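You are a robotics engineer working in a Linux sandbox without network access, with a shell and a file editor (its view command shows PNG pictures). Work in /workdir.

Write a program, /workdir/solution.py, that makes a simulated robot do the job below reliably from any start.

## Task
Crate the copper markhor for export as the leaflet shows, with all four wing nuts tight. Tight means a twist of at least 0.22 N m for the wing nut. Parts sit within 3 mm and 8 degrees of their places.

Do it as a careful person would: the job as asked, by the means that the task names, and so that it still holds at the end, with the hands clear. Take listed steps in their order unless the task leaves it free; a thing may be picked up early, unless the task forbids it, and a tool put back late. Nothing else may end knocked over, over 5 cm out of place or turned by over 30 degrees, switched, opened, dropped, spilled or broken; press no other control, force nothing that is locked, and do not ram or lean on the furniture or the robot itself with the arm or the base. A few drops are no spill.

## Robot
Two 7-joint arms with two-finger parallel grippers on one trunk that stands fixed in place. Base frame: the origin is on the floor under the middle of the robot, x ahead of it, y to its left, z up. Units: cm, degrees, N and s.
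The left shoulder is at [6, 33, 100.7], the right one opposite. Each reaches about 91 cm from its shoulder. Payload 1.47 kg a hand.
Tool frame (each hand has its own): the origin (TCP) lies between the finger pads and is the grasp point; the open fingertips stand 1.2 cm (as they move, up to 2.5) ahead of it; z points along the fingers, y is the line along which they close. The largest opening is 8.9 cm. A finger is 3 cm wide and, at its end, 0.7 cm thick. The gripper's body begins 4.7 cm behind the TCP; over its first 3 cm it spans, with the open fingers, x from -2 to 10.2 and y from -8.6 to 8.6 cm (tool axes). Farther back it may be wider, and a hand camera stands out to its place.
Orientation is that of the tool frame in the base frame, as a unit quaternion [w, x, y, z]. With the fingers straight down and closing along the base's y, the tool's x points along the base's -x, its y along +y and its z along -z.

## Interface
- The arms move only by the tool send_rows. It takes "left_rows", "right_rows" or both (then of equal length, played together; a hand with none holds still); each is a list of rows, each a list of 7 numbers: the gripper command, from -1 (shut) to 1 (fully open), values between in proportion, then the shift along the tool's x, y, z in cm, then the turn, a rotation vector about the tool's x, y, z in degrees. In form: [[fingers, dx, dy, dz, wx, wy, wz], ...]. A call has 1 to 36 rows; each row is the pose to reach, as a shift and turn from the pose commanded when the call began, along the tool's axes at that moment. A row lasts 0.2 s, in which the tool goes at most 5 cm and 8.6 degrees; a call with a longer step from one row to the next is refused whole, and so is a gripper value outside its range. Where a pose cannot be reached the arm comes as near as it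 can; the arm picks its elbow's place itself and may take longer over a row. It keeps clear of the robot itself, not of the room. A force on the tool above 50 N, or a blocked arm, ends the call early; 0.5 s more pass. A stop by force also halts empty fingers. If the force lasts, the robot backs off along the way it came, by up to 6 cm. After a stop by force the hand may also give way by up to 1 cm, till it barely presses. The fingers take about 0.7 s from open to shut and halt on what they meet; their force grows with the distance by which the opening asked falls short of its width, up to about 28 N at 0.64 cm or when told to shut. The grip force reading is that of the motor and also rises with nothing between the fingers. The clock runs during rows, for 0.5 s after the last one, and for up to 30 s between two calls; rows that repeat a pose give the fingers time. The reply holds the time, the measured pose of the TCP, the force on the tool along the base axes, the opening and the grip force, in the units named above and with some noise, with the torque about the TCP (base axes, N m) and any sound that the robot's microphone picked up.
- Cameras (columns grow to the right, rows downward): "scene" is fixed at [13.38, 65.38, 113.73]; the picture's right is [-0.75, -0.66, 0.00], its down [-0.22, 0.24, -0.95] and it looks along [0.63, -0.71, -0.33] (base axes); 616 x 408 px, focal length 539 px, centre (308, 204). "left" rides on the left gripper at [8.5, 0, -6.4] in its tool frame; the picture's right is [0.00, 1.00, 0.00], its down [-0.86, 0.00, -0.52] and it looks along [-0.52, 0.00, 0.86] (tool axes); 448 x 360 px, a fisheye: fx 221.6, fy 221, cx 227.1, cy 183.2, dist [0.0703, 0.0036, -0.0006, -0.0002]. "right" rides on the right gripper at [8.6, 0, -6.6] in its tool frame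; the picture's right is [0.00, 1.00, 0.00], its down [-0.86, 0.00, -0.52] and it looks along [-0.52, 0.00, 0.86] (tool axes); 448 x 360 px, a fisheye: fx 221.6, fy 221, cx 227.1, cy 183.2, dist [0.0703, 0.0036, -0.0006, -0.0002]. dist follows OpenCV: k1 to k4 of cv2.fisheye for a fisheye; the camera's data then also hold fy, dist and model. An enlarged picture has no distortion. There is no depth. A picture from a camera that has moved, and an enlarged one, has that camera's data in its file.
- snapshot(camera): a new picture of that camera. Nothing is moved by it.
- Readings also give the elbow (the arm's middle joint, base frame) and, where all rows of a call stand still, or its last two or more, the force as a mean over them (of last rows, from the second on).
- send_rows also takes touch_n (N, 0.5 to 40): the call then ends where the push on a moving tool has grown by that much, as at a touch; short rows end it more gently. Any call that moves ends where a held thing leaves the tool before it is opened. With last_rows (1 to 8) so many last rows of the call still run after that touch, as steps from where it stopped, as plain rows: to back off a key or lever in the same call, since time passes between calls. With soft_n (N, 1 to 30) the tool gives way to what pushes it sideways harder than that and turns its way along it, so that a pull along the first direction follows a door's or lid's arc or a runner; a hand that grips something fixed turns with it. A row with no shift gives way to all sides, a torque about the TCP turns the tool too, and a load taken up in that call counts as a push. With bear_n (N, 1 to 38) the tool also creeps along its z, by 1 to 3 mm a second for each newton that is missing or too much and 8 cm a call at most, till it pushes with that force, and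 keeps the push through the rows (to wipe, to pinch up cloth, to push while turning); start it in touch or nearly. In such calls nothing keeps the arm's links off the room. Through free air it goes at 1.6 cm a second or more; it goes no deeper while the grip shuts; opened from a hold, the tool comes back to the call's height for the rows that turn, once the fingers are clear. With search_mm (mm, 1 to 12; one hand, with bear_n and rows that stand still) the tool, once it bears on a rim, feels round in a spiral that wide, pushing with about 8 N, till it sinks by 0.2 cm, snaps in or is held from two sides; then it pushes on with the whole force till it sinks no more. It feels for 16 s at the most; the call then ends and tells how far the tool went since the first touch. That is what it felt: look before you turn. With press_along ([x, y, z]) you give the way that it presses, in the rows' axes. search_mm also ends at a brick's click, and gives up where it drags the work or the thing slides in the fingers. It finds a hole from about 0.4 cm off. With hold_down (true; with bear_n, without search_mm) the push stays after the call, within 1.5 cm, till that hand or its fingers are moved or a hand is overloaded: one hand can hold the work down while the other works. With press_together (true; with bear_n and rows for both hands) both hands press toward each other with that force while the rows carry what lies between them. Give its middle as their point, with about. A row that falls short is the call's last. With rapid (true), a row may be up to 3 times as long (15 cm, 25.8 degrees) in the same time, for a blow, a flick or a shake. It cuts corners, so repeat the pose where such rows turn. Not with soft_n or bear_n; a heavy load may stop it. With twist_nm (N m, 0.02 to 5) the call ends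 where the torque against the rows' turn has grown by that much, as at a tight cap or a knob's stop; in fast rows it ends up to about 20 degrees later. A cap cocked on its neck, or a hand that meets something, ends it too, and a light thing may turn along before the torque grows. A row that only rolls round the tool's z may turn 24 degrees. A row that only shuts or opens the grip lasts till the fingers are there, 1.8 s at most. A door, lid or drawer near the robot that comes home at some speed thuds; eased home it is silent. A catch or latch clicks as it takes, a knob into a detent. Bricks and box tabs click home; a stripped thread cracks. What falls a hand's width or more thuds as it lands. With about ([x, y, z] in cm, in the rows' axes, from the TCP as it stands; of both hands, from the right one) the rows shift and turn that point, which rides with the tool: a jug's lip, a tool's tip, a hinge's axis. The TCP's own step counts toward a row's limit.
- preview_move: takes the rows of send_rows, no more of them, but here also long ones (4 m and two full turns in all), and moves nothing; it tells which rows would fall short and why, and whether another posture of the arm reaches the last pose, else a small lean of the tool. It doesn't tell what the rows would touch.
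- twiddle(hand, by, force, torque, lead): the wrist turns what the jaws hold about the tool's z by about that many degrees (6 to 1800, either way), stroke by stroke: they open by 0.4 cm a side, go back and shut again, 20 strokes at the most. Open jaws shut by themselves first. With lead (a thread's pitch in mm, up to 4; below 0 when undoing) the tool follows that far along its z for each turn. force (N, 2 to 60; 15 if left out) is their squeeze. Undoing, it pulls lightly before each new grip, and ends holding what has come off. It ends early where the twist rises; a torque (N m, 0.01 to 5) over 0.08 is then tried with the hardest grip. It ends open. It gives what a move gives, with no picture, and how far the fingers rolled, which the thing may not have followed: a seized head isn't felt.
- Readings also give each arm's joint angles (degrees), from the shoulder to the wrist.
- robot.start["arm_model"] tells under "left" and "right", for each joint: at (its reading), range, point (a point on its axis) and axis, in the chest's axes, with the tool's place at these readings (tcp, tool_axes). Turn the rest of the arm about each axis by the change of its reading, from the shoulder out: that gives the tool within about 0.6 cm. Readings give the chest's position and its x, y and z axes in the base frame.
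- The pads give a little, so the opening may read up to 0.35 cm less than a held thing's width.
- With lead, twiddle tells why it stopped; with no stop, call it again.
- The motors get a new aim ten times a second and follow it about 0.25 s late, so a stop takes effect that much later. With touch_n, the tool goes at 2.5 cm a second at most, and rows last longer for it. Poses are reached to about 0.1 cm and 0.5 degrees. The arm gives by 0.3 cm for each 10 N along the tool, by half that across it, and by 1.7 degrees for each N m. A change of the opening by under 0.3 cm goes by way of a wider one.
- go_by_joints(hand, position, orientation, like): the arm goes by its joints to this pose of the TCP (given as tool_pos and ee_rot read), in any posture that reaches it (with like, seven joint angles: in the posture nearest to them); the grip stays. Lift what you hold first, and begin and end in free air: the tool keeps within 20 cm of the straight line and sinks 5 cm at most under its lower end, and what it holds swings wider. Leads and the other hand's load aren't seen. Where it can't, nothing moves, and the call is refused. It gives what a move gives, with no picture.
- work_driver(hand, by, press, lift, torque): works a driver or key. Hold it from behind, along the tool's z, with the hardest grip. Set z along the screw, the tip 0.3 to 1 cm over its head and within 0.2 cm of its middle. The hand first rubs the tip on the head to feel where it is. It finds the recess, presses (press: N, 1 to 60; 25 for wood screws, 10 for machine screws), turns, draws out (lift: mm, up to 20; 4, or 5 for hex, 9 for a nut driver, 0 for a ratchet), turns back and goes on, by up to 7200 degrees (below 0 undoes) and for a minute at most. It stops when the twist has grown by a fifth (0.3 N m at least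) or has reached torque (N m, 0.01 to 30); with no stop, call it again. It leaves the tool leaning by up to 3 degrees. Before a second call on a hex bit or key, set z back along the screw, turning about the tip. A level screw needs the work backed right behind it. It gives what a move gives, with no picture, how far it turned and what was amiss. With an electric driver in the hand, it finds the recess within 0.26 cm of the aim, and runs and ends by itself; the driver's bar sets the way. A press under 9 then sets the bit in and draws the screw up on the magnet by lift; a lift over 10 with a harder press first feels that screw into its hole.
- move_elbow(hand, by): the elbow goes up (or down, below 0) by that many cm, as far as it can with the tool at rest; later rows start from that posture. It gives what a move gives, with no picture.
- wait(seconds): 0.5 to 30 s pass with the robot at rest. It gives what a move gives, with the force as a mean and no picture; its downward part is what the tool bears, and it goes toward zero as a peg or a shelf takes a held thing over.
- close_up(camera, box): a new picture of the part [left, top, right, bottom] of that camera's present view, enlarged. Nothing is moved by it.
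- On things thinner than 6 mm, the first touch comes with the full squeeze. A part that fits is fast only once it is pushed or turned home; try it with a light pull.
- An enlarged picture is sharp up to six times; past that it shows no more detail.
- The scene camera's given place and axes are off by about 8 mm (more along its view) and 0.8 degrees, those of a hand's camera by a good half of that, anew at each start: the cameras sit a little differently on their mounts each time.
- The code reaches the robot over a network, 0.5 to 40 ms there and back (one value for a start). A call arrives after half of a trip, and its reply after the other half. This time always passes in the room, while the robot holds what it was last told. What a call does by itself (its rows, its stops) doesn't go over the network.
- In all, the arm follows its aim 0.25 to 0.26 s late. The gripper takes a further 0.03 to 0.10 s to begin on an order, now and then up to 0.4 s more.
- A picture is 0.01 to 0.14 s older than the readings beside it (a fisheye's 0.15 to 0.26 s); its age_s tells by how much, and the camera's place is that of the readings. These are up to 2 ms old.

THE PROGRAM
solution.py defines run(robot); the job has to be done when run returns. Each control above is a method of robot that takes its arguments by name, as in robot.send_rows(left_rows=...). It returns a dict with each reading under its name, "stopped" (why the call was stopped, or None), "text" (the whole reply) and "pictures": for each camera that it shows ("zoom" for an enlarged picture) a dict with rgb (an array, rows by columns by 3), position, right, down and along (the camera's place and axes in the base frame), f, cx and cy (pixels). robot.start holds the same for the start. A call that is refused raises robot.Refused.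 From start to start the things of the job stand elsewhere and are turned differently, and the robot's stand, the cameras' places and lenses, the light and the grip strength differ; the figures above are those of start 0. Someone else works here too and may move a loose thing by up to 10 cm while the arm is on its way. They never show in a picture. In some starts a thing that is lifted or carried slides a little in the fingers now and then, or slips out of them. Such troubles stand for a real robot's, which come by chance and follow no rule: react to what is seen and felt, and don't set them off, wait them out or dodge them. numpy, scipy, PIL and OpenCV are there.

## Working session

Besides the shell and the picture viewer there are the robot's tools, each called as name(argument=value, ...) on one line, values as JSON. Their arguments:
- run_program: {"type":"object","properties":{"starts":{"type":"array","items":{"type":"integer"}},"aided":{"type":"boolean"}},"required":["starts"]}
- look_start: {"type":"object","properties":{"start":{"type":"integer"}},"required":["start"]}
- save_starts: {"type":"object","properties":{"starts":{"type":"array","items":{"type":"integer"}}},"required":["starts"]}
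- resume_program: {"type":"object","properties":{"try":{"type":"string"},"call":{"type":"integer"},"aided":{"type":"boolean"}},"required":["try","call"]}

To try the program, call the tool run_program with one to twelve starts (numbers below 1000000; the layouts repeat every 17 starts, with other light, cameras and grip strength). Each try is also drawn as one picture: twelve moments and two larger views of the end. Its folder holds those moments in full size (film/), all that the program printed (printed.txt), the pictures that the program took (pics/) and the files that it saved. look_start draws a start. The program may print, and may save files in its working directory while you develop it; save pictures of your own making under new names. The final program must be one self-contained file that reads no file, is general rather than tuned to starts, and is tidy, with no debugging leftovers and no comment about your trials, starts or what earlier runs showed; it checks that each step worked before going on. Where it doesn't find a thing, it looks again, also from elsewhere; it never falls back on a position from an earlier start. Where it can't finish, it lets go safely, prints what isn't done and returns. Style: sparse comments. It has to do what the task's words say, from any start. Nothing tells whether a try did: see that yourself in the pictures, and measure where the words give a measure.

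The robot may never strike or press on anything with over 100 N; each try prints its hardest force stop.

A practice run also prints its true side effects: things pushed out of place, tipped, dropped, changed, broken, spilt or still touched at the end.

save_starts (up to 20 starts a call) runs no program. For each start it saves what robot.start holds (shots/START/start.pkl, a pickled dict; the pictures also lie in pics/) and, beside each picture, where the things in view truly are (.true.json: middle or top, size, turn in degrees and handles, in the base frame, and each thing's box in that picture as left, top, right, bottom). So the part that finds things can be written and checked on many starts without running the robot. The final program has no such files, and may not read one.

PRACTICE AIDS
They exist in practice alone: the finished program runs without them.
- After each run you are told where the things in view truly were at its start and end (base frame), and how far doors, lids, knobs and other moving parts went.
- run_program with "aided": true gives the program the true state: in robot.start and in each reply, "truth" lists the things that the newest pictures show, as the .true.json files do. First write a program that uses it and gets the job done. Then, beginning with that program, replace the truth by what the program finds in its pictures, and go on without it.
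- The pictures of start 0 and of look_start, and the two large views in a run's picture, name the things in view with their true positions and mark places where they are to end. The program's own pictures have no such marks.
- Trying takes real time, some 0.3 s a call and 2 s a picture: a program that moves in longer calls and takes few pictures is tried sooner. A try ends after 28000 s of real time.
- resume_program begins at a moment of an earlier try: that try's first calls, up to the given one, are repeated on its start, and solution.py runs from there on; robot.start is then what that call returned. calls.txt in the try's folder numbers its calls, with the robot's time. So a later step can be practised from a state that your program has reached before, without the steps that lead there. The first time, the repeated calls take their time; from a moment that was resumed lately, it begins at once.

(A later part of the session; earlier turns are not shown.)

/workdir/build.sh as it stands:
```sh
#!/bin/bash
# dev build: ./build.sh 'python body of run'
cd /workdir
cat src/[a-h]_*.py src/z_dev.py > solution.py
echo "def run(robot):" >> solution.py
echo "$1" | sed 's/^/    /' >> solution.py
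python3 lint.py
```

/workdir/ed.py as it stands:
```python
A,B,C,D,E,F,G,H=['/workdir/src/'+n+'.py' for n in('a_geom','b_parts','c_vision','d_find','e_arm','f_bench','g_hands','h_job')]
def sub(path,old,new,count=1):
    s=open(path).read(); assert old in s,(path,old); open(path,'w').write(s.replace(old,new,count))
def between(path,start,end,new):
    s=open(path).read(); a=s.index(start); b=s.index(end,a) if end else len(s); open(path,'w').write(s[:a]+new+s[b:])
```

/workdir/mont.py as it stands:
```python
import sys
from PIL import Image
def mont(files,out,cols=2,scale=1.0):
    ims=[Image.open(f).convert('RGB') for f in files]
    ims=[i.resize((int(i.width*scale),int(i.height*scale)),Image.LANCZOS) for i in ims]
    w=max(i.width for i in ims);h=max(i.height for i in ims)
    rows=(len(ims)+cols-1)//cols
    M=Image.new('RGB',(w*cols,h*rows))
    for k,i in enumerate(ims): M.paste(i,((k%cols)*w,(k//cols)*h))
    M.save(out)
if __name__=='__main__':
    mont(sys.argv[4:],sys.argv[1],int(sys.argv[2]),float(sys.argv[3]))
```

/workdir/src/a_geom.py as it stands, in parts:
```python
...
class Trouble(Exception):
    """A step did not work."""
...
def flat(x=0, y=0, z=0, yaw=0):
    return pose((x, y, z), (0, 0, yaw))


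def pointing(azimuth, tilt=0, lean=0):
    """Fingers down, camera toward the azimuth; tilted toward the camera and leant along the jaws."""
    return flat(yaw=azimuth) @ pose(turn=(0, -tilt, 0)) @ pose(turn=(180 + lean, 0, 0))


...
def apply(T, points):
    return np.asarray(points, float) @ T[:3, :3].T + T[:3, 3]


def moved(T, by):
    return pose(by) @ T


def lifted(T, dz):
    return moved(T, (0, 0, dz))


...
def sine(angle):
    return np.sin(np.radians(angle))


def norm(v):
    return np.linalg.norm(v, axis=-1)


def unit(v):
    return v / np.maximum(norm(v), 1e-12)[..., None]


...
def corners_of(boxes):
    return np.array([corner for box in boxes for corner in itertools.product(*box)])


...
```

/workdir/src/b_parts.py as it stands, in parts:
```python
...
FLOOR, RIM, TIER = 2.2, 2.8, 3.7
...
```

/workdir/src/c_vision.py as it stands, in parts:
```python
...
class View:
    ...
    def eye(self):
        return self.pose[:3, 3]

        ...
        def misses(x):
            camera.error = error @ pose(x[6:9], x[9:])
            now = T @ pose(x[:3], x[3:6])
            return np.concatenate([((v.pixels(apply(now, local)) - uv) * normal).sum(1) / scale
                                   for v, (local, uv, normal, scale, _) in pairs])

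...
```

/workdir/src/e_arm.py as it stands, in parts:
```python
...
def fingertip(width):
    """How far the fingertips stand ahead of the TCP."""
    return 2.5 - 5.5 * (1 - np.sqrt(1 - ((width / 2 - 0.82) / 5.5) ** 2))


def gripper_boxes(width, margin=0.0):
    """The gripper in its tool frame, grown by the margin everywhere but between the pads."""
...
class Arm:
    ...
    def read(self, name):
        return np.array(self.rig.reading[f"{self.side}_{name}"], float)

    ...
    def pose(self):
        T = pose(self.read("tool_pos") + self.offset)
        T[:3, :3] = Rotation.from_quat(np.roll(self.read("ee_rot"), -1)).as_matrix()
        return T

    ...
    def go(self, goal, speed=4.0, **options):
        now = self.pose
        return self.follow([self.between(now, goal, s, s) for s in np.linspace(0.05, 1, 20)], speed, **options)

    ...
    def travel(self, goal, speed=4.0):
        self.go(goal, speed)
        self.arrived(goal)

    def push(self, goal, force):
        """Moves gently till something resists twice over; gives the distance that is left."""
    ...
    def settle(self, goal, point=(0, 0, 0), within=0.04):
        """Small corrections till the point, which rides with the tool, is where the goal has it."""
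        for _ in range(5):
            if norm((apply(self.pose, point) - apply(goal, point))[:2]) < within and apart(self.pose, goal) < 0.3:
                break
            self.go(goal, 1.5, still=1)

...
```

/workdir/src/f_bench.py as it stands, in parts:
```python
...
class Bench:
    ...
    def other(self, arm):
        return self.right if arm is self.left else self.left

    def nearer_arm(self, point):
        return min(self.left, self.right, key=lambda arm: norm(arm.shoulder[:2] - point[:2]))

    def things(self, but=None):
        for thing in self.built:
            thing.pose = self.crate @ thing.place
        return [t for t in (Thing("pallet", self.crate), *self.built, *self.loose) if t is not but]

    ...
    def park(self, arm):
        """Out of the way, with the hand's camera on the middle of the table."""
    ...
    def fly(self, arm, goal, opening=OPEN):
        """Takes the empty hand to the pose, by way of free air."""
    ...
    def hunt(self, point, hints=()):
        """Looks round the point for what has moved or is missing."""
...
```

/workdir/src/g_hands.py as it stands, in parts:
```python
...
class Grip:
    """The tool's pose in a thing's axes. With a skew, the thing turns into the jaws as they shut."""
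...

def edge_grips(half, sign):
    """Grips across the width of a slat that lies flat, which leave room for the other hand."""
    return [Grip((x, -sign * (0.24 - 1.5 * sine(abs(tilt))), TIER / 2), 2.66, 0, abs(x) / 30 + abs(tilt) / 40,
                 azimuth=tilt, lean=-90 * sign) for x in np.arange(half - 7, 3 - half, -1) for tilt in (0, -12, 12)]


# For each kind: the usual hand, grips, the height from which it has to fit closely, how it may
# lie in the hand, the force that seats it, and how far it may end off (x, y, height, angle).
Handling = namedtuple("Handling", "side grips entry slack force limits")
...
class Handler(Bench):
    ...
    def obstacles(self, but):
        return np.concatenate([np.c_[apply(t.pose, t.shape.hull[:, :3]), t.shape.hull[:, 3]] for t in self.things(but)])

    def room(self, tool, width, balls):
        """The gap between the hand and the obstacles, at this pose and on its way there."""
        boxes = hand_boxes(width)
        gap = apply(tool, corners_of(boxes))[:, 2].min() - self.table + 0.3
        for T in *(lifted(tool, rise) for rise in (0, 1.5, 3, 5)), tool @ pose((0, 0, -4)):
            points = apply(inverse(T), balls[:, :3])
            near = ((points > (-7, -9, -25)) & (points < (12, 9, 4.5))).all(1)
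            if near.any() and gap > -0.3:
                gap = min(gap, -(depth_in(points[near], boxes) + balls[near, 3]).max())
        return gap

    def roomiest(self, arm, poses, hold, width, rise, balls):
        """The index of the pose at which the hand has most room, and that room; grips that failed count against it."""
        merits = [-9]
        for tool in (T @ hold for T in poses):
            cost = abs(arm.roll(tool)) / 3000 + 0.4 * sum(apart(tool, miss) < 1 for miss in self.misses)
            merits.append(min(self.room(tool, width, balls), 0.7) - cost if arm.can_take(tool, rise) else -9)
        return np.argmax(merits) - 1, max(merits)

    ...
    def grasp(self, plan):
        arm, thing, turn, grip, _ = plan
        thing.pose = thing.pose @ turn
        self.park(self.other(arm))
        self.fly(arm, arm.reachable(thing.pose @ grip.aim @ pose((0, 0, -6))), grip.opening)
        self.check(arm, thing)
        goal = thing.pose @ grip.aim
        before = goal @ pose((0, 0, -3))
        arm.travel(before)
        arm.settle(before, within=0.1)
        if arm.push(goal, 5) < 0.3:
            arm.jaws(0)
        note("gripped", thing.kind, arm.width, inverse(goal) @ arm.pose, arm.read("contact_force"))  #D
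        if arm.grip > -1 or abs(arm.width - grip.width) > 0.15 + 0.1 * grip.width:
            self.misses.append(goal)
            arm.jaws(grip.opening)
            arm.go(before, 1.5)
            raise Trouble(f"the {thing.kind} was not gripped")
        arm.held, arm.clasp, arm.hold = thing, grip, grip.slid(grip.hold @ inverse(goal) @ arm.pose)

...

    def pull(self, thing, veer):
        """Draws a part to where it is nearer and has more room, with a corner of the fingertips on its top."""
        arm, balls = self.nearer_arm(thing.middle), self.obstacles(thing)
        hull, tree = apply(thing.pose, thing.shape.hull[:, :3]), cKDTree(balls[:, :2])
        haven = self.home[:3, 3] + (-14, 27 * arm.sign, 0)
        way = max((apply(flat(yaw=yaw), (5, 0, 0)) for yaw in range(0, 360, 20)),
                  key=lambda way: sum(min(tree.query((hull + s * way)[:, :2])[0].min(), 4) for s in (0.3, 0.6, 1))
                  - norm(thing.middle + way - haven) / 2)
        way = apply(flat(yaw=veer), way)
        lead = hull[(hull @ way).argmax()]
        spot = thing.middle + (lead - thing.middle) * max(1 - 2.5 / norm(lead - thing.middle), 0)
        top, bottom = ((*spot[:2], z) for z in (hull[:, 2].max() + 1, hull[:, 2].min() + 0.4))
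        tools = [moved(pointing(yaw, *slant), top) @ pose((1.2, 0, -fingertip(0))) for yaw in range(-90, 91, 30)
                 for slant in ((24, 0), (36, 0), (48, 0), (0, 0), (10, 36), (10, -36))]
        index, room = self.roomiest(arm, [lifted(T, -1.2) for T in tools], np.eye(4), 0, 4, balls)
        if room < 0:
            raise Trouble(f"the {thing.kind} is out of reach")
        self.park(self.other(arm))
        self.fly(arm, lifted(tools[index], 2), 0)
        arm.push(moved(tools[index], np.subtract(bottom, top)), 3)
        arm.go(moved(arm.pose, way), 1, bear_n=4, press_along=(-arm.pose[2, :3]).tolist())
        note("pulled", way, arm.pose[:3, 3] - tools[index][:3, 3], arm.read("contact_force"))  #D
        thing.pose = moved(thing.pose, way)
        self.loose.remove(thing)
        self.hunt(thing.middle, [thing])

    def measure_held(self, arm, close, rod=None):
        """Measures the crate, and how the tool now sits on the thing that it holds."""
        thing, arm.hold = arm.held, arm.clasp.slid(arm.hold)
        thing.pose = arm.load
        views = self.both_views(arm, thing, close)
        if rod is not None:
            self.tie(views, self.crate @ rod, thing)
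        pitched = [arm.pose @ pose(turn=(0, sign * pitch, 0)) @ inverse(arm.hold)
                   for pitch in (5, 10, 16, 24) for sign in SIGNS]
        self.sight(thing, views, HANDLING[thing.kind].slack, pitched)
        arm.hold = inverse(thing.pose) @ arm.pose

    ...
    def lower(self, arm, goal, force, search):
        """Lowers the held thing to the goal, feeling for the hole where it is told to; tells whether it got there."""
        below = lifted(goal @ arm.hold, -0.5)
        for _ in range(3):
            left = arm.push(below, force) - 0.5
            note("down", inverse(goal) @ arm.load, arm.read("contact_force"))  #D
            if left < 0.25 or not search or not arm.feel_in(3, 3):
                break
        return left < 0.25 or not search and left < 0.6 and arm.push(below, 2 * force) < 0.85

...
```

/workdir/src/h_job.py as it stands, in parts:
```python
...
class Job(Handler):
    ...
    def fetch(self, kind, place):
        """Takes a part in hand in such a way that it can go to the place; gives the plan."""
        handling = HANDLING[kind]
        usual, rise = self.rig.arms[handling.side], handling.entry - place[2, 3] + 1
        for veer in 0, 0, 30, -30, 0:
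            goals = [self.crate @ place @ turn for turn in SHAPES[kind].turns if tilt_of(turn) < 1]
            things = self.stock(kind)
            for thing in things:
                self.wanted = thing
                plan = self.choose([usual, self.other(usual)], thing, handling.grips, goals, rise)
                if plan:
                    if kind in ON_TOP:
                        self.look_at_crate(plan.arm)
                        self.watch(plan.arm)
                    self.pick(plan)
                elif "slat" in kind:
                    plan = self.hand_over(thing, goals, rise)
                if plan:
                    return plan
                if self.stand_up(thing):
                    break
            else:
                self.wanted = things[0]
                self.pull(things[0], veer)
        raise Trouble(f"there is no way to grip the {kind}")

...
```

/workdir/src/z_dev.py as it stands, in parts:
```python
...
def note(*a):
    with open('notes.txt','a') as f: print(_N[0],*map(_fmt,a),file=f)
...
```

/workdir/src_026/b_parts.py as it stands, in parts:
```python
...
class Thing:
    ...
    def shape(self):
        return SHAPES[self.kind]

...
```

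```bash
cd /workdir/runs && grep -E "^(1231|1232|1233|1234|1246|1326|1409|308|310) " 031_start10/texts.txt | cut -c1-700; sed -n 560,596p 031_start10/notes.txt | cut -c1-200
```

```text
308 send_rows {'bear_n': 3, 'search_mm': 3, 'press_along': [-0.008130593407340528, 0.01190993958045258, 0.9998960179888877]} clock: 411.4 | left_tool_pos: [50.81, 4.43, 90.22] | left_ee_rot: [-0.015, 1.0, 0.014, -0.003] | left_contact_force: [0.1, 0.3, 0.4] | left_mean force: [-0.42, -0.53, 2.01] | left_wrist_torque: [0.0, -0.1, -0.02] | left_gripper_width: 2.63 | left_gripper_force: 22.6 | left_joint angles: [31.2, 16.2, 2.0, 107.1, -2.1, 57.9, 35.8] | left_elbow: [17.29, 25.81, 127.48] | right_tool_pos: [38.06, -32.99, 100.7] | right_ee_rot: [0.269, -0.441, 0.845, 0.139] | right_contact_force: [0.2, 0.0, 0.3] | right_mean force: [0.06, -0.04, -0.04] | right_wrist_torque: [-0.02, -0.02, 0.0
310 send_rows {'bear_n': 3, 'search_mm': 3, 'press_along': [0.0055776016312985436, 0.030071069440140746, 0.9995322011535042]} clock: 417.4 | left_tool_pos: [50.73, 4.39, 89.21] | left_ee_rot: [-0.018, 1.0, 0.014, 0.002] | left_contact_force: [0.0, 0.6, 0.0] | left_mean force: [-0.28, 0.29, 2.27] | left_wrist_torque: [-0.06, -0.14, -0.03] | left_gripper_width: 2.63 | left_gripper_force: 22.7 | left_joint angles: [31.5, 16.7, 2.0, 108.2, -2.9, 56.2, 36.6] | left_elbow: [17.42, 25.84, 127.46] | right_tool_pos: [38.05, -32.99, 100.7] | right_ee_rot: [0.269, -0.441, 0.845, 0.139] | right_contact_force: [0.0, -0.1, 0.6] | right_mean force: [-0.12, 0.01, 0.01] | right_wrist_torque: [0.01, 0.01, 0.0
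1231 send_rows {'touch_n': 4} clock: 2143.7 | left_tool_pos: [37.99, 32.97, 100.7] | left_ee_rot: [0.267, 0.44, 0.846, -0.139] | left_contact_force: [-0.5, -0.8, 0.5] | left_wrist_torque: [-0.05, 0.0, 0.02] | left_gripper_width: 8.89 | left_gripper_force: 0.1 | left_joint angles: [-10.9, -42.6, -8.6, 153.5, 31.6, 61.5, 93.6] | left_elbow: [-9.8, 31.03, 125.68] | right_tool_pos: [51.1, -14.04, 88.39] | right_ee_rot: [0.002, 0.4, 0.917, -0.001] | right_contact_force: [0.0, 0.5, -0.1] | right_wrist_torque: [-0.01, -0.01, -0.01] | right_gripper_width: 1.4 | right_gripper_force: 22.9 | right_joint angles: [-2.5, 10.3, 26.3, 120.0, -6.2, 50.8, -105.5] | right_elbow: [16.07, -31.01, 128.73] | right
1232 send_rows {'bear_n': 3, 'search_mm': 3, 'press_along': [0.004464009175796838, 0.00023379099085417627, 0.9999900089320147]} clock: 2158.6 | left_tool_pos: [38.01, 32.97, 100.7] | left_ee_rot: [0.267, 0.44, 0.846, -0.139] | left_contact_force: [0.1, 0.0, 0.3] | left_mean force: [0.02, 0.02, 0.01] | left_wrist_torque: [-0.03, 0.01, -0.01] | left_gripper_width: 8.89 | left_gripper_force: 0.0 | left_joint angles: [-10.9, -42.6, -8.6, 153.5, 31.6, 61.4, 93.6] | left_elbow: [-9.8, 31.03, 125.68] | right_tool_pos: [50.41, -14.69, 87.83] | right_ee_rot: [0.003, 0.404, 0.915, 0.003] | right_contact_force: [0.1, 0.9, 0.8] | right_mean force: [-0.23, -0.15, 2.48] | right_wrist_torque: [0.03, -0.05,
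1233 send_rows {'touch_n': 4} clock: 2159.5 | left_tool_pos: [38.0, 32.97, 100.7] | left_ee_rot: [0.267, 0.44, 0.846, -0.139] | left_contact_force: [-0.2, 1.0, 0.5] | left_wrist_torque: [0.01, 0.02, -0.02] | left_gripper_width: 8.89 | left_gripper_force: 0.0 | left_joint angles: [-10.9, -42.6, -8.6, 153.5, 31.6, 61.5, 93.6] | left_elbow: [-9.8, 31.03, 125.68] | right_tool_pos: [50.43, -14.64, 87.82] | right_ee_rot: [0.003, 0.404, 0.915, 0.003] | right_contact_force: [0.6, 2.7, 1.1] | right_wrist_torque: [0.01, 0.0, -0.01] | right_gripper_width: 1.4 | right_gripper_force: 23.0 | right_joint angles: [-3.0, 8.9, 26.1, 122.9, -5.2, 48.7, -106.1] | right_elbow: [15.44, -31.12, 129.13] | right joi
1234 send_rows {'bear_n': 3, 'search_mm': 3, 'press_along': [0.003064593351651592, -0.00791036914056448, 0.9999640165164189]} clock: 2173.9 | left_tool_pos: [38.01, 32.98, 100.69] | left_ee_rot: [0.267, 0.44, 0.846, -0.139] | left_contact_force: [0.2, 0.0, -0.1] | left_mean force: [-0.03, 0.01, -0.01] | left_wrist_torque: [0.05, -0.01, -0.02] | left_gripper_width: 8.89 | left_gripper_force: 0.0 | left_joint angles: [-10.9, -42.6, -8.6, 153.5, 31.6, 61.5, 93.6] | left_elbow: [-9.8, 31.03, 125.68] | right_tool_pos: [49.94, -15.52, 87.74] | right_ee_rot: [0.006, 0.404, 0.915, 0.006] | right_contact_force: [2.9, 3.0, 3.1] | right_mean force: [-0.01, -0.04, 2.61] | right_wrist_torque: [0.05, -0.1
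1246 send_rows {'bear_n': 3, 'search_mm': 3, 'press_along': [0.005343444281794694, 0.0018558069960724086, 0.999984001663827]} clock: 2191.2 | left_tool_pos: [38.0, 32.97, 100.7] | left_ee_rot: [0.267, 0.44, 0.846, -0.139] | left_contact_force: [0.5, 0.5, 0.6] | left_mean force: [0.07, 0.02, -0.03] | left_wrist_torque: [0.0, 0.01, -0.01] | left_gripper_width: 8.89 | left_gripper_force: 0.1 | left_joint angles: [-10.9, -42.6, -8.6, 153.5, 31.6, 61.5, 93.6] | left_elbow: [-9.54, 30.51, 125.94] | right_tool_pos: [49.56, -15.91, 87.75] | right_ee_rot: [0.001, 0.436, 0.9, 0.0] | right_contact_force: [0.3, 1.6, 0.3] | right_mean force: [0.4, 1.06, 2.58] | right_wrist_torque: [0.02, -0.01, 0.03] | r
1326 send_rows {'bear_n': 3, 'search_mm': 3, 'press_along': [-0.013899799358547777, 0.0026318554580979604, 0.9998999294502625]} clock: 2313.2 | left_tool_pos: [37.99, 32.99, 100.67] | left_ee_rot: [0.267, 0.44, 0.846, -0.139] | left_contact_force: [-0.2, -0.2, 0.5] | left_mean force: [0.0, 0.05, 0.01] | left_wrist_torque: [0.01, 0.01, 0.0] | left_gripper_width: 8.89 | left_gripper_force: 0.0 | left_joint angles: [-10.9, -42.6, -8.6, 153.5, 31.6, 61.5, 93.5] | left_elbow: [-9.54, 30.51, 125.94] | right_tool_pos: [62.17, 3.01, 87.79] | right_ee_rot: [-0.007, 0.322, 0.947, 0.004] | right_contact_force: [-0.1, 2.8, 0.1] | right_mean force: [-0.18, 0.14, 2.41] | right_wrist_torque: [0.01, 0.02, 0
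1409 send_rows {'bear_n': 3, 'search_mm': 3, 'press_along': [0.00624776043512118, 0.0036073259545300763, 0.9999739760058771]} clock: 2418.9 | left_tool_pos: [37.99, 32.98, 100.68] | left_ee_rot: [0.267, 0.44, 0.846, -0.139] | left_contact_force: [0.6, 0.3, 0.5] | left_mean force: [-0.02, -0.04, -0.02] | left_wrist_torque: [-0.01, 0.01, -0.01] | left_gripper_width: 8.89 | left_gripper_force: 0.0 | left_joint angles: [-11.0, -42.6, -8.5, 153.5, 31.7, 61.5, 93.5] | left_elbow: [-9.54, 30.51, 125.94] | right_tool_pos: [62.43, -15.96, 87.47] | right_ee_rot: [-0.005, 0.443, 0.897, -0.002] | right_contact_force: [-0.8, 1.1, -0.5] | right_mean force: [-0.35, -0.86, 2.53] | right_wrist_torque: [0.02,
1208 crate left 0.75 <57.35 -4.73 73.57|-0.3 0.1 1.2>
1213 check wing nut 0.95 <-0.00 -0.00 0.00|0.0 -0.0 -0.2>
1216 gripped wing nut 1.40 <-0.06 0.02 -0.02|0.0 -0.2 -0.1> [-0.10 0.10 -0.40]
1223    shares [0.76]
1223 crate left 0.76 <57.12 -4.49 73.73|0.0 0.0 1.2>
1225    shares [1.00]
1225    shares [0.73]
1225 rod 1.00 0.73 [-0.04 -0.06 0.00] [-0.14 0.15 0.00]
1225    shares [0.99 0.87]
1225 sight wing nut 0.93 <0.01 0.02 -0.05|-0.0 0.1 0.2>
1231 down <-0.07 -0.08 0.59|-0.0 0.2 0.1> [0.00 0.50 -0.10]
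1232   ~ row 3 (right hand): it sank and bears again, or is held from two sides []
1232 felt [-0.69 -0.65 -0.56] [0.10 0.90 0.80]
1233 down <-0.05 0.79 0.02|-0.5 0.1 -0.4> [0.60 2.70 1.10]
1234 felt [-0.49 -0.88 -0.08] [2.90 3.00 3.10]
1240    shares [0.43]
1240 crate left 0.76 <56.09 -6.16 73.73|0.0 0.0 -0.8>
1242    shares [0.00]
1242    shares [0.77]
1242 rod 0.56 0.77 [-0.42 -0.28 0.00] [-0.15 0.16 0.00]
1242    shares [0.84 0.68]
1242 sight wing nut 0.75 <0.33 0.17 0.11|-0.1 -0.1 2.7>
1245 down <-0.01 0.01 0.66|0.0 0.2 0.1> [0.30 -0.50 -0.60]
1246   ~ row 3 (right hand): it sank and bears again, or is held from two sides []
1246 felt [-0.01 -0.01 -0.62] [0.30 1.60 0.30]
1247 down <-0.00 0.01 0.04|-0.1 -0.0 0.1> [0.00 0.00 0.90]
1249    shares [0.72]
1249 crate left 0.72 <55.91 -6.46 73.73|0.0 0.0 -0.6>
1251    shares [0.95 0.80]
1251 sight wing nut 0.87 <-0.15 0.01 -0.00|-0.1 0.0 -4.6>
1251   off wing nut [0.05 0.04 0.04 7.38]
1255    shares [0.74]
1255 crate left 0.74 <55.89 -6.45 73.73|0.0 0.0 -0.6>
1257    shares [0.95 0.77]
1257 sight wing nut 0.86 <-0.09 0.08 0.13|-0.5 -0.3 -6.2>
1257   off wing nut [0.02 0.14 0.43 54.50]
1257 == 16 built; real 1939 s, clock 2197
```

```bash
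cd /workdir && cat > /tmp/e1.py <<'EOF'
import sys; sys.path.insert(0,'/workdir')
from ed import *
between(G,'def edge_grips(','# For each kind:','''def edge_grips(half, sign):
    """Grips across the width of a slat that lies flat or aslant, which leave room for the other hand."""
    return [Grip((x, -sign * (0.24 - 1.5 * sine(abs(tilt)) + 1.3 * sine(abs(roll))), TIER / 2), 2.66, 0,
                 abs(x) / 30 + abs(tilt) / 40 + abs(roll) / 60, azimuth=tilt, lean=roll - 90 * sign)
            for x in np.arange(half - 7, 3 - half, -1) for tilt in (0, -12, 12) for roll in range(-20, 21, 10)]


''')
sub(G,"min() - self.table + 0.3","min() - self.table + 0.1")
sub(G,"if arm.push(goal, 5) < 0.3:","if arm.push(goal, 5) < 0.45:")
between(G,'    def pull(self','    def measure_held(','''    def hook(self, arm, thing, way):
        """A pose at which the shut fingers stand behind the thing and have room, if there is one."""
        line = thing.middle - np.arange(1, 18, 0.3)[:, None] * unit(way)
        bottom = max(apply(thing.pose, thing.shape.hull[:, :3])[:, 2].min(), self.table) + 0.12
        tools = [pointing(yaw, *slant) @ pose((0, 0, -fingertip(0))) for yaw in range(-90, 91, 30)
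                 for slant in ((0, 0), (15, 0), (30, 0), (45, 0), (10, 25), (10, -25), (10, 42), (10, -42))]
        tools = [lifted(T, bottom - apply(T, corners_of(gripper_boxes(0)))[:, 2].min()) for T in tools]
        for gap in 2.2, 3.5, 5:
            poses = [moved(T, line[np.argmax(thing.gap(line) > gap)] * (1, 1, 0)) for T in tools]
            index, room = self.roomiest(arm, poses, np.eye(4), 0, 4, self.obstacles(None))
            if room > 0:
                return poses[index], gap

    def pull(self, thing):
        """Draws a part to where it is nearer and has more room."""
        arm, tree = self.nearer_arm(thing.middle), cKDTree(self.obstacles(thing)[:, :2])
        hull, haven = apply(thing.pose, thing.shape.hull[:, :3]), self.home[:3, 3] + (-14, 27 * arm.sign, 0)

        def drawback(way):
            gaps = [tree.query((hull + s * way)[:, :2])[0].min() for s in (0.3, 0.6, 1)]
            return norm(thing.middle + way - haven) / 2 - np.minimum(gaps, 4).sum()

        for way in sorted((apply(flat(yaw=yaw), (5, 0, 0)) for yaw in range(0, 360, 20)), key=drawback)[:10]:
            if hook := self.hook(arm, thing, way):
                tool, gap = hook
                self.park(self.other(arm))
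                self.fly(arm, lifted(tool, 2), 0)
                arm.push(tool, 3)
                arm.go(moved(arm.pose, way + (gap - 1.2) * unit(way)), 0.4, touch_n=8)
                note("pulled", way, tool, arm.pose[:3, 3] - tool[:3, 3], arm.read("contact_force"))  #D
                arm.travel(moved(arm.pose, (0, 0, 1) - unit(way)), 1)
                self.misses.append(tool)
                thing.pose = moved(thing.pose, way)
                self.loose.remove(thing)
                return self.hunt(thing.middle, [thing])
        raise Trouble(f"the {thing.kind} is out of reach")

''')
sub(G,'''            left = arm.push(below, force) - 0.5
            note("down"''','''            arm.push(below, force)
            left = (arm.pose - below)[2, 3] - 0.5
            note("down"''')
sub(H,"for veer in 0, 0, 30, -30, 0:","for _ in range(5):")
sub(H,"self.pull(things[0], veer)","self.pull(things[0])")
EOF
python3 /tmp/e1.py && ./build.sh 'job=make_job(robot); dev(job.work); job.stand_clear()'; cat off.py; python3 --version; ls runs/031_start9 runs/030_start8 | head -80; grep -n "pulled" runs/03*/notes.txt
```

```text
# offline harness: a Job without a robot, from a saved state
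import sys,pickle,glob,time
src=''.join(open(f).read() for f in sorted(glob.glob('/workdir/src/[a-h]_*.py'))); exec(src)
exec(open('/workdir/dv.py').read().split("except FileNotFoundError: pass\n")[1])
def job_at(run,n):
    class R: start=pickle.load(open(f'/workdir/runs/{run}/start.pkl','rb')); Refused=KeyError
    job=Job(R); S=pickle.load(open(f'/workdir/runs/{run}/state_{n}.pkl','rb'))
    def th(k,T,s,p):
        t=Thing(k,T,s); t.place=None if p is None else min((q for kk,q in LEAFLET if kk==k),key=lambda q:apart(q,p)); return t
    job.table,job.crate,job.home,job.bias,job.spots=[S[k] for k in('table','crate','home','bias','spots')]
    job.loose,job.built,job.fixtures=[[th(*t) for t in S[k]] for k in('loose','built','fixtures')]
    for k,(e,g,o) in S['cams'].items(): a=job.rig.arms[k]; a.camera.error,a.camera.gain,a.offset=e,g,o
    job.rig.reading=S['reading']; return job
def views(run,*ns): return [lv(f'/workdir/runs/{run}/views/{n:04d}.pkl') for n in ns]
Python 3.13.15
runs/030_start8:
calls.txt
film
film.png
notes.txt
pics
printed.txt
show
solution.py
start.pkl
state_119.pkl
state_157.pkl
state_235.pkl
state_260.pkl
state_290.pkl
state_319.pkl
state_365.pkl
state_436.pkl
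state_469.pkl
state_503.pkl
state_536.pkl
state_569.pkl
state_644.pkl
state_676.pkl
state_777.pkl
state_875.pkl
state_912.pkl
state_92.pkl
state_980.pkl
texts.txt
trace.txt
views

runs/031_start9:
calls.txt
film
film.png
notes.txt
pics
printed.txt
show
solution.py
start.pkl
state_1017.pkl
state_1088.pkl
state_1123.pkl
state_118.pkl
state_158.pkl
state_1625.pkl
state_1667.pkl
state_1751.pkl
state_1832.pkl
state_1871.pkl
state_189.pkl
state_1912.pkl
state_2018.pkl
state_2133.pkl
state_2258.pkl
state_2365.pkl
state_2415.pkl
state_2461.pkl
state_2496.pkl
state_2543.pkl
state_2571.pkl
state_268.pkl
state_295.pkl
state_387.pkl
state_492.pkl
state_555.pkl
state_740.pkl
state_91.pkl
state_916.pkl
texts.txt
views
runs/031_start10/notes.txt:379:725 pulled [-5.00 0.00 0.00] [-4.79 0.00 -2.41] [2.80 -0.20 3.70]
runs/031_start10/notes.txt:382:750 pulled [-5.00 0.00 0.00] [-4.81 0.01 -2.50] [1.20 0.30 2.70]
runs/031_start10/notes.txt:385:776 pulled [-4.33 -2.50 0.00] [-4.36 -2.58 -1.93] [-0.20 0.10 0.20]
runs/031_start10/notes.txt:388:802 pulled [-4.33 2.50 0.00] [-4.27 2.47 -2.48] [-0.60 0.40 0.00]
runs/031_start10/notes.txt:391:828 pulled [-5.00 0.00 0.00] [-4.96 -0.06 -1.57] [0.10 0.30 3.40]
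runs/031_start10/notes.txt:399:860 pulled [-5.00 0.00 0.00] [-4.94 0.04 -2.02] [-0.30 0.00 0.30]
runs/031_start10/notes.txt:402:886 pulled [-5.00 0.00 0.00] [-4.92 0.18 -1.90] [0.40 1.60 2.90]
runs/031_start10/notes.txt:405:912 pulled [-4.33 -2.50 0.00] [-4.30 -2.54 -1.91] [-0.30 -0.10 -0.10]
runs/031_start10/notes.txt:408:938 pulled [-4.33 2.50 0.00] [-4.02 2.17 -1.95] [2.60 -4.40 5.40]
runs/031_start10/notes.txt:411:964 pulled [-4.70 -1.71 0.00] [-4.68 -1.53 -1.96] [0.40 1.30 -0.80]
runs/031_start9/notes.txt:488:1023 pulled [-2.50 4.33 0.00] [-2.44 4.54 -2.29] [-0.60 0.30 -0.60]
runs/031_start9/notes.txt:541:1130 pulled [3.83 -3.21 0.00] [3.83 -3.07 -2.09] [0.00 0.20 -0.20]
runs/031_start9/notes.txt:555:1190 pulled [3.83 -3.21 0.00] [0.29 -0.21 -1.55] [-0.10 -0.40 1.40]
runs/031_start9/notes.txt:558:1216 pulled [3.83 -3.21 0.00] [3.82 -3.27 -2.21] [0.00 0.40 -0.20]
runs/031_start9/notes.txt:581:1311 pulled [3.83 -3.21 0.00] [3.82 -3.39 -2.41] [-0.10 -0.70 0.00]
runs/031_start9/notes.txt:584:1337 pulled [3.83 -3.21 0.00] [3.77 -2.25 -2.09] [-8.30 12.10 5.80]
runs/031_start9/notes.txt:587:1363 pulled [4.92 -0.87 0.00] [4.94 -0.94 -2.60] [-0.80 0.40 -0.10]
runs/031_start9/notes.txt:590:1389 pulled [1.71 -4.70 0.00] [1.78 -4.65 -2.45] [-0.70 -0.50 0.20]
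runs/031_start9/notes.txt:603:1450 pulled [3.83 -3.21 0.00] [3.69 -2.08 -2.08] [-9.40 14.40 6.20]
runs/031_start9/notes.txt:611:1482 pulled [3.83 -3.21 0.00] [3.72 -2.11 -2.16] [-8.40 13.00 5.30]
runs/031_start9/notes.txt:615:1508 pulled [3.83 -3.21 0.00] [3.70 -2.11 -2.16] [-8.20 11.30 6.00]
runs/031_start9/notes.txt:618:1534 pulled [4.92 -0.87 0.00] [4.84 -0.84 -2.58] [-0.40 0.70 0.20]
runs/031_start9/notes.txt:621:1560 pulled [1.71 -4.70 0.00] [1.78 -4.78 -2.45] [-0.10 -1.10 0.20]
```

```bash
cd /workdir/runs && sed -n '476,492p;536,560p;575,660p' 031_start9/notes.txt | grep -v shares | cut -c1-170; echo ======; sed -n '362,384p;405,436p' 031_start10/notes.txt | grep -v shares| cut -c1-170
```

```text
1008 sight long slat 0.91 <0.10 -0.10 0.16|-0.0 1.5 0.1>
1008 ends [-8.41 -0.07 -1.22 8.78 -0.13 -1.62]
1010 down <0.03 0.08 0.14|-0.3 0.3 -0.1> [-0.10 0.90 -0.80]
1014 crate left 0.67 <57.08 -4.61 73.84|0.0 0.0 -1.1>
1015 crate right 0.78 <57.19 -4.62 73.63|-0.6 0.1 -1.1>
1017 sight long slat 0.96 <-0.11 0.00 0.04|0.1 0.3 -0.4>
1017   off long slat [0.04 0.02 0.09 0.37]
1017 == 11 built; real 1373 s, clock 1641
1023 pulled [-2.50 4.33 0.00] [-2.44 4.54 -2.29] [-0.60 0.30 -0.60]
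1034 guess long slat 0.85 [73.83 13.01 74.84] 91.81
1043 examine long slat 0.86 [73.83 13.02 75.04] 88.60
1043 choose long slat left <-0.40 2.24 1.85|90.0 0.0 0.0> <59.08 16.39 86.84|45.0 0.0 0.0> 0.67
1048 check long slat 0.92 <-0.13 -0.06 -0.04|0.0 0.1 0.0>
1121 crate right 0.79 <57.11 -4.81 73.93|-0.0 -0.2 -1.3>
1123 sight short slat 0.91 <-0.00 0.10 0.01|0.7 -0.1 0.4>
1123   off short slat [0.06 0.09 0.02 0.80]
1123 == 13 built; real 1531 s, clock 1815
1130 pulled [3.83 -3.21 0.00] [3.83 -3.07 -2.09] [0.00 0.20 -0.20]
1141 guess short slat 0.76 [54.57 28.23 74.71] 68.82
1150 examine short slat 0.94 [54.56 28.24 74.89] 67.15
1150 choose short slat left <-0.89 2.49 1.85|89.6 -9.4 -9.4> <59.20 16.18 86.88|45.0 0.0 0.0> 0.19
1155 check short slat 0.99 <-0.18 -0.29 -0.04|0.0 -0.0 -0.2>
1157 gripped short slat 3.88 <0.08 -0.14 -0.57|0.0 0.1 -0.1> [-0.60 0.30 2.50]
1158 TROUBLE the short slat was not gripped
1164 crate right 0.64 <57.18 -4.70 73.91|-0.1 0.0 -0.9>
1165 crate right 0.64 <57.19 -4.68 73.90|0.0 0.0 -0.9>
1175 guess short slat 0.83 [54.55 28.23 74.62] 69.73
1184 examine short slat 0.93 [54.56 28.26 74.91] 66.81
1190   ~ row 3 (left hand): the force on the tool passed its limit at 50 N (the readings are from after the stop) []
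1190 pulled [3.83 -3.21 0.00] [0.29 -0.21 -1.55] [-0.10 -0.40 1.40]
1201 guess short slat 0.75 [54.41 28.28 74.61] 70.45
1210 examine short slat 0.94 [54.42 28.32 74.84] 67.90
1216 pulled [3.83 -3.21 0.00] [3.82 -3.27 -2.21] [0.00 0.40 -0.20]
1227 guess short slat 0.77 [54.60 28.12 74.63] 69.29
1236 examine short slat 0.95 [54.61 28.17 74.87] 67.49
1285 crate right 0.66 <57.23 -4.71 73.91|-0.0 -0.1 -0.9>
1286 crate right 0.66 <57.22 -4.71 73.91|0.0 0.0 -0.9>
1296 guess short slat 0.82 [54.62 28.15 74.69] 110.77
1305 examine short slat 0.94 [54.61 28.16 74.87] 112.62
1311 pulled [3.83 -3.21 0.00] [3.82 -3.39 -2.41] [-0.10 -0.70 0.00]
1322 guess short slat 0.82 [54.76 27.82 74.75] 66.55
1331 examine short slat 0.97 [54.76 27.86 74.88] 65.23
1337 pulled [3.83 -3.21 0.00] [3.77 -2.25 -2.09] [-8.30 12.10 5.80]
1348 guess short slat 0.84 [54.85 27.81 74.76] 65.02
1357 examine short slat 0.97 [54.85 27.84 74.94] 64.03
1363 pulled [4.92 -0.87 0.00] [4.94 -0.94 -2.60] [-0.80 0.40 -0.10]
1374 guess short slat 0.83 [54.91 27.86 74.78] 64.78
1383 examine short slat 0.97 [54.89 27.89 74.93] 64.00
1389 pulled [1.71 -4.70 0.00] [1.78 -4.65 -2.45] [-0.70 -0.50 0.20]
1400 guess short slat 0.79 [54.84 27.78 74.78] 65.21
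1409 examine short slat 0.96 [54.86 27.82 74.93] 64.24
1409 choose short slat left <-2.40 2.24 1.85|90.0 0.0 0.0> <59.22 16.29 86.91|45.0 0.0 0.0> 0.06
1414 check short slat 1.00 <-0.06 -0.21 -0.04|-0.0 -0.2 -1.1>
1417 gripped short slat 3.85 <-0.11 -0.10 -0.38|-0.1 -0.2 -0.1> [-0.70 1.40 1.10]
1418 TROUBLE the short slat was not gripped
1424 crate right 0.66 <57.18 -4.72 73.91|-0.1 0.1 -0.9>
1425 crate right 0.67 <57.19 -4.71 73.91|0.0 0.0 -0.9>
1435 guess short slat 0.71 [54.86 27.80 74.71] 114.30
1444 examine short slat 0.97 [54.86 27.84 74.88] 64.66
1450 pulled [3.83 -3.21 0.00] [3.69 -2.08 -2.08] [-9.40 14.40 6.20]
1451 TROUBLE the left arm did not get where it was sent
1456 crate right 0.66 <57.22 -4.68 73.90|-0.1 -0.1 -0.9>
1457 crate right 0.65 <57.21 -4.67 73.90|0.0 0.0 -0.9>
1467 guess short slat 0.90 [54.85 27.82 74.76] 65.55
1476 examine short slat 0.92 [54.85 27.88 74.93] 64.62
1482 pulled [3.83 -3.21 0.00] [3.72 -2.11 -2.16] [-8.40 13.00 5.30]
1493 guess short slat 0.81 [54.87 27.86 74.77] 66.16
1502 examine short slat 0.97 [54.88 27.90 74.91] 64.99
1506   ~ row 4 (left hand): the force on the tool passed its limit at 50 N (the readings are from after the stop) []
1508 pulled [3.83 -3.21 0.00] [3.70 -2.11 -2.16] [-8.20 11.30 6.00]
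1519 guess short slat 0.82 [54.91 27.85 74.81] 65.77
1528 examine short slat 0.94 [54.90 27.91 74.92] 64.77
1534 pulled [4.92 -0.87 0.00] [4.84 -0.84 -2.58] [-0.40 0.70 0.20]
1545 guess short slat 0.77 [55.01 27.94 74.76] 65.97
1554 examine short slat 0.96 [55.03 28.01 74.92] 64.71
1560 pulled [1.71 -4.70 0.00] [1.78 -4.78 -2.45] [-0.10 -1.10 0.20]
1571 guess short slat 0.80 [55.16 27.57 74.85] 83.90
1580 examine short slat 0.88 [55.15 27.61 75.02] 82.47
1580 choose short slat left <-1.40 2.24 1.85|90.0 0.0 0.0> <59.21 16.33 86.90|45.0 0.0 0.0> 0.68
1585 check short slat 0.98 <-0.14 -0.21 0.02|0.1 -0.0 0.2>
1589 gripped short slat 2.69 <-0.05 0.02 0.06|0.1 0.2 -0.1> [-0.20 1.10 0.40]
1597 check short slat 0.99 <-0.01 0.10 -0.10|0.0 0.1 0.1>
1600 gripped short slat 0.60 <-0.03 -0.06 -0.00|0.1 0.1 0.0> [0.40 0.20 0.30]
1608 crate right 0.55 <57.21 -4.65 73.85|0.0 0.0 -0.8>
1609 crate left 0.70 <56.95 -4.31 73.96|0.2 0.5 -1.0>
1611 sight short slat 0.92 <0.09 -0.04 0.11|-0.2 -1.4 0.2>
1613 swept <-0.00 0.04 -1.63|-0.1 -0.2 -0.1> [0.10 -0.30 -0.30]
1615 crate left 0.71 <57.25 -4.66 73.85|0.0 0.0 -1.1>
1617 sight short slat 0.93 <0.07 -0.08 0.05|-0.9 0.2 0.1>
1617 ends [-5.54 0.02 -1.59 5.66 -0.01 -1.58]
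1618 down <0.05 0.05 0.09|0.4 0.1 -0.0> [-0.20 -0.80 1.30]
1622 crate right 0.62 <57.21 -4.60 73.85|0.0 0.0 -1.0>
1623 crate left 0.68 <56.97 -4.28 73.99|0.2 0.3 -1.1>
1625 sight short slat 0.87 <0.02 0.05 -0.05|-0.8 -0.1 0.4>
1625   off short slat [0.08 0.01 0.06 0.82]
1625 == 14 built; real 2437 s, clock 2870
1625 choose lid right <3.00 0.00 3.57|180.0 0.0 0.0> <57.21 -4.60 83.45|0.0 0.0 89.0> 0.66
1630 crate right 0.62 <57.23 -4.65 73.92|0.2 -0.0 -1.0>
1631 crate right 0.64 <57.23 -4.67 73.93|0.0 0.0 -1.0>
1632 crate right 0.63 <57.23 -4.68 73.92|0.0 0.0 -1.0>
1633 crate left 0.66 <56.98 -4.27 74.02|0.1 0.1 -1.1>
1638 check lid 0.89 <0.02 -0.01 0.00|0.0 0.0 -0.0>
1642 gripped lid 2.80 <0.05 0.05 0.01|0.4 0.2 0.0> [-0.10 -0.70 0.20]
======
679 crate right 0.78 <57.18 -4.76 73.86|-0.1 0.1 1.3>
681 sight long slat 0.99 <0.02 -0.03 -0.10|0.8 -0.1 0.4>
681   off long slat [0.07 0.01 0.09 0.76]
681 == 11 built; real 770 s, clock 983
681 choose long slat left <5.40 -0.61 4.07|-160.0 -0.0 -0.0> <63.52 -4.49 79.74|0.0 0.0 91.6> 0.67
687 check long slat 0.99 <0.03 0.07 -0.02|0.0 0.0 -0.1>
690 gripped long slat 0.61 <0.01 0.03 -0.04|-0.3 -0.0 -0.1> [-0.10 0.40 0.30]
693 FORCED DROP long slat <76.50 20.56 75.92|15.1 -10.7 -68.4>
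693 TROUBLE forced drop of the long slat
699 crate right 0.62 <57.18 -4.67 73.87|0.1 0.4 1.4>
700 crate right 0.62 <57.22 -4.67 73.88|0.0 0.0 1.3>
710 guess long slat 0.86 [79.35 22.39 74.56] 89.72
719 examine long slat 0.93 [79.36 22.40 74.64] 92.22
725 pulled [-5.00 0.00 0.00] [-4.79 0.00 -2.41] [2.80 -0.20 3.70]
736 guess long slat 0.86 [79.46 22.40 74.57] 89.55
745 examine long slat 0.88 [79.46 22.41 74.71] 91.96
750 pulled [-5.00 0.00 0.00] [-4.81 0.01 -2.50] [1.20 0.30 2.70]
761 guess long slat 0.86 [79.52 22.37 74.50] 90.65
770 examine long slat 0.92 [79.53 22.39 74.64] 91.75
912 pulled [-4.33 -2.50 0.00] [-4.30 -2.54 -1.91] [-0.30 -0.10 -0.10]
923 guess long slat 0.80 [77.75 23.18 74.47] 89.73
932 examine long slat 0.93 [77.76 23.17 74.63] 92.34
938 pulled [-4.33 2.50 0.00] [-4.02 2.17 -1.95] [2.60 -4.40 5.40]
949 guess long slat 0.86 [76.35 23.41 74.53] 89.54
958 examine long slat 0.92 [76.33 23.43 74.66] 92.70
964 pulled [-4.70 -1.71 0.00] [-4.68 -1.53 -1.96] [0.40 1.30 -0.80]
975 guess long slat 0.86 [75.96 23.40 74.48] 89.88
984 examine long slat 0.92 [75.97 23.39 74.62] 88.00
984 TROUBLE there is no way to grip the long slat
988 crate right 0.62 <57.16 -4.66 73.88|0.1 0.5 1.3>
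989 crate right 0.62 <57.21 -4.67 73.87|0.0 0.0 1.3>
989 choose long slat left <-0.40 2.24 1.85|90.0 0.0 0.0> <59.21 16.33 86.87|45.0 0.0 0.0> 0.67
995 check long slat 0.98 <-0.06 -0.06 0.02|0.0 0.0 -0.0>
999 gripped long slat 2.68 <-0.00 -0.12 0.11|0.1 0.0 -0.4> [-0.50 0.10 0.10]
1007 check long slat 0.97 <0.07 0.19 -0.23|0.0 -0.0 0.2>
1010 gripped long slat 0.61 <0.11 0.03 0.06|0.1 -0.2 0.3> [-0.60 0.50 0.40]
1018 crate right 0.67 <57.36 -4.72 73.81|0.0 0.0 1.8>
1019 crate left 0.74 <57.09 -4.25 73.74|0.6 0.4 1.6>
1021 sight long slat 0.87 <0.04 -0.02 0.21|-0.7 0.6 0.2>
1023 swept <0.00 0.00 -1.53|-0.3 0.1 -0.2> [0.60 0.50 0.40]
1025 crate left 0.75 <57.36 -4.71 73.81|0.0 0.0 1.9>
1027 sight long slat 0.87 <0.01 -0.01 0.10|-0.8 0.8 0.1>
1027 ends [-8.59 0.05 -1.28 8.61 -0.05 -1.57]
1028 down <-0.09 -0.03 0.07|0.3 0.1 0.0> [-0.90 -0.30 1.20]
```

```bash
cd /workdir && ls runs/031_start9/show | awk -F_ '$1>=1140 && $1<=1240' | head -20; python3 mont.py /tmp/m.png 3 1 $(ls runs/031_start9/show/1150_* runs/031_start9/show/1155_* runs/031_start10/show/0719_* runs/031_start9/show/1043_l*_l0* ) ; cat dv.py | head -40
```

```text
1150_shortslat_l0.jpg
1150_shortslat_l1.jpg
1155_shortslat_l.jpg
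1164_crate_r.jpg
1165_crate_r.jpg
1184_shortslat_l0.jpg
1184_shortslat_l1.jpg
1210_shortslat_l0.jpg
1210_shortslat_l1.jpg
1236_shortslat_l0.jpg
1236_shortslat_l1.jpg
import pickle,glob,time,json,sys
for f in('a_geom','b_parts','c_vision','d_find','e_arm','f_bench'):
    try: exec(open(f'/workdir/src/{f}.py').read())
    except FileNotFoundError: pass
def note(*a): pass
def show(*a,**k): pass
np.set_printoptions(suppress=True,linewidth=170,precision=2)
def sheet(ims,cols,out='tmp/a.png',scale=1):
    h=max(i.shape[0] for i in ims);w=max(i.shape[1] for i in ims)
    M=np.zeros((h*((len(ims)+cols-1)//cols),w*cols,3),np.uint8)
    for k,i in enumerate(ims): M[k//cols*h:k//cols*h+i.shape[0],k%cols*w:k%cols*w+i.shape[1]]=i
    if scale!=1: M=cv2.resize(M,None,fx=scale,fy=scale,interpolation=cv2.INTER_AREA)
    cv2.imwrite(out,M[...,::-1])
class Cam:
    def __init__(s,name): s.error=np.eye(4); s.name=name; s.gain=np.ones(3,np.float32)
def load(run):
    L=pickle.load(open(run+'/log.pkl','rb')); C={k:Cam(k) for k in('left','right','scene')}; V=[]
    for P in L:
        v=View(P,C[P['cam']],[(gripper_boxes(w,.2),T) for w,T in P['tools'].values()]); v.P=P; V.append(v)
    return V,C
def overlay(v,things,screens=(),scale=1):
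    im=cv2.resize(v.P['rgb'],None,fx=scale,fy=scale,interpolation=cv2.INTER_CUBIC)
    for S,T in things:
        X=apply(T,S.outline(apply(inverse(T),v.eye))[0]); X=X[v.shows(X,screens)]
        for u in (v.pixels(X)+.5)*scale-.5: cv2.circle(im,tuple(np.round(u*16).astype(int)),12,(255,0,255),-1,cv2.LINE_AA,4)
    return im
def lv(f):
    d=pickle.load(open(f,'rb')); c=Cam(d['name']); c.error,c.gain=d['error'],d['gain']; v=View(d['P'],c,d['screens']); v.P=d['P']; v.given=d.get('given',v.given); return v
```

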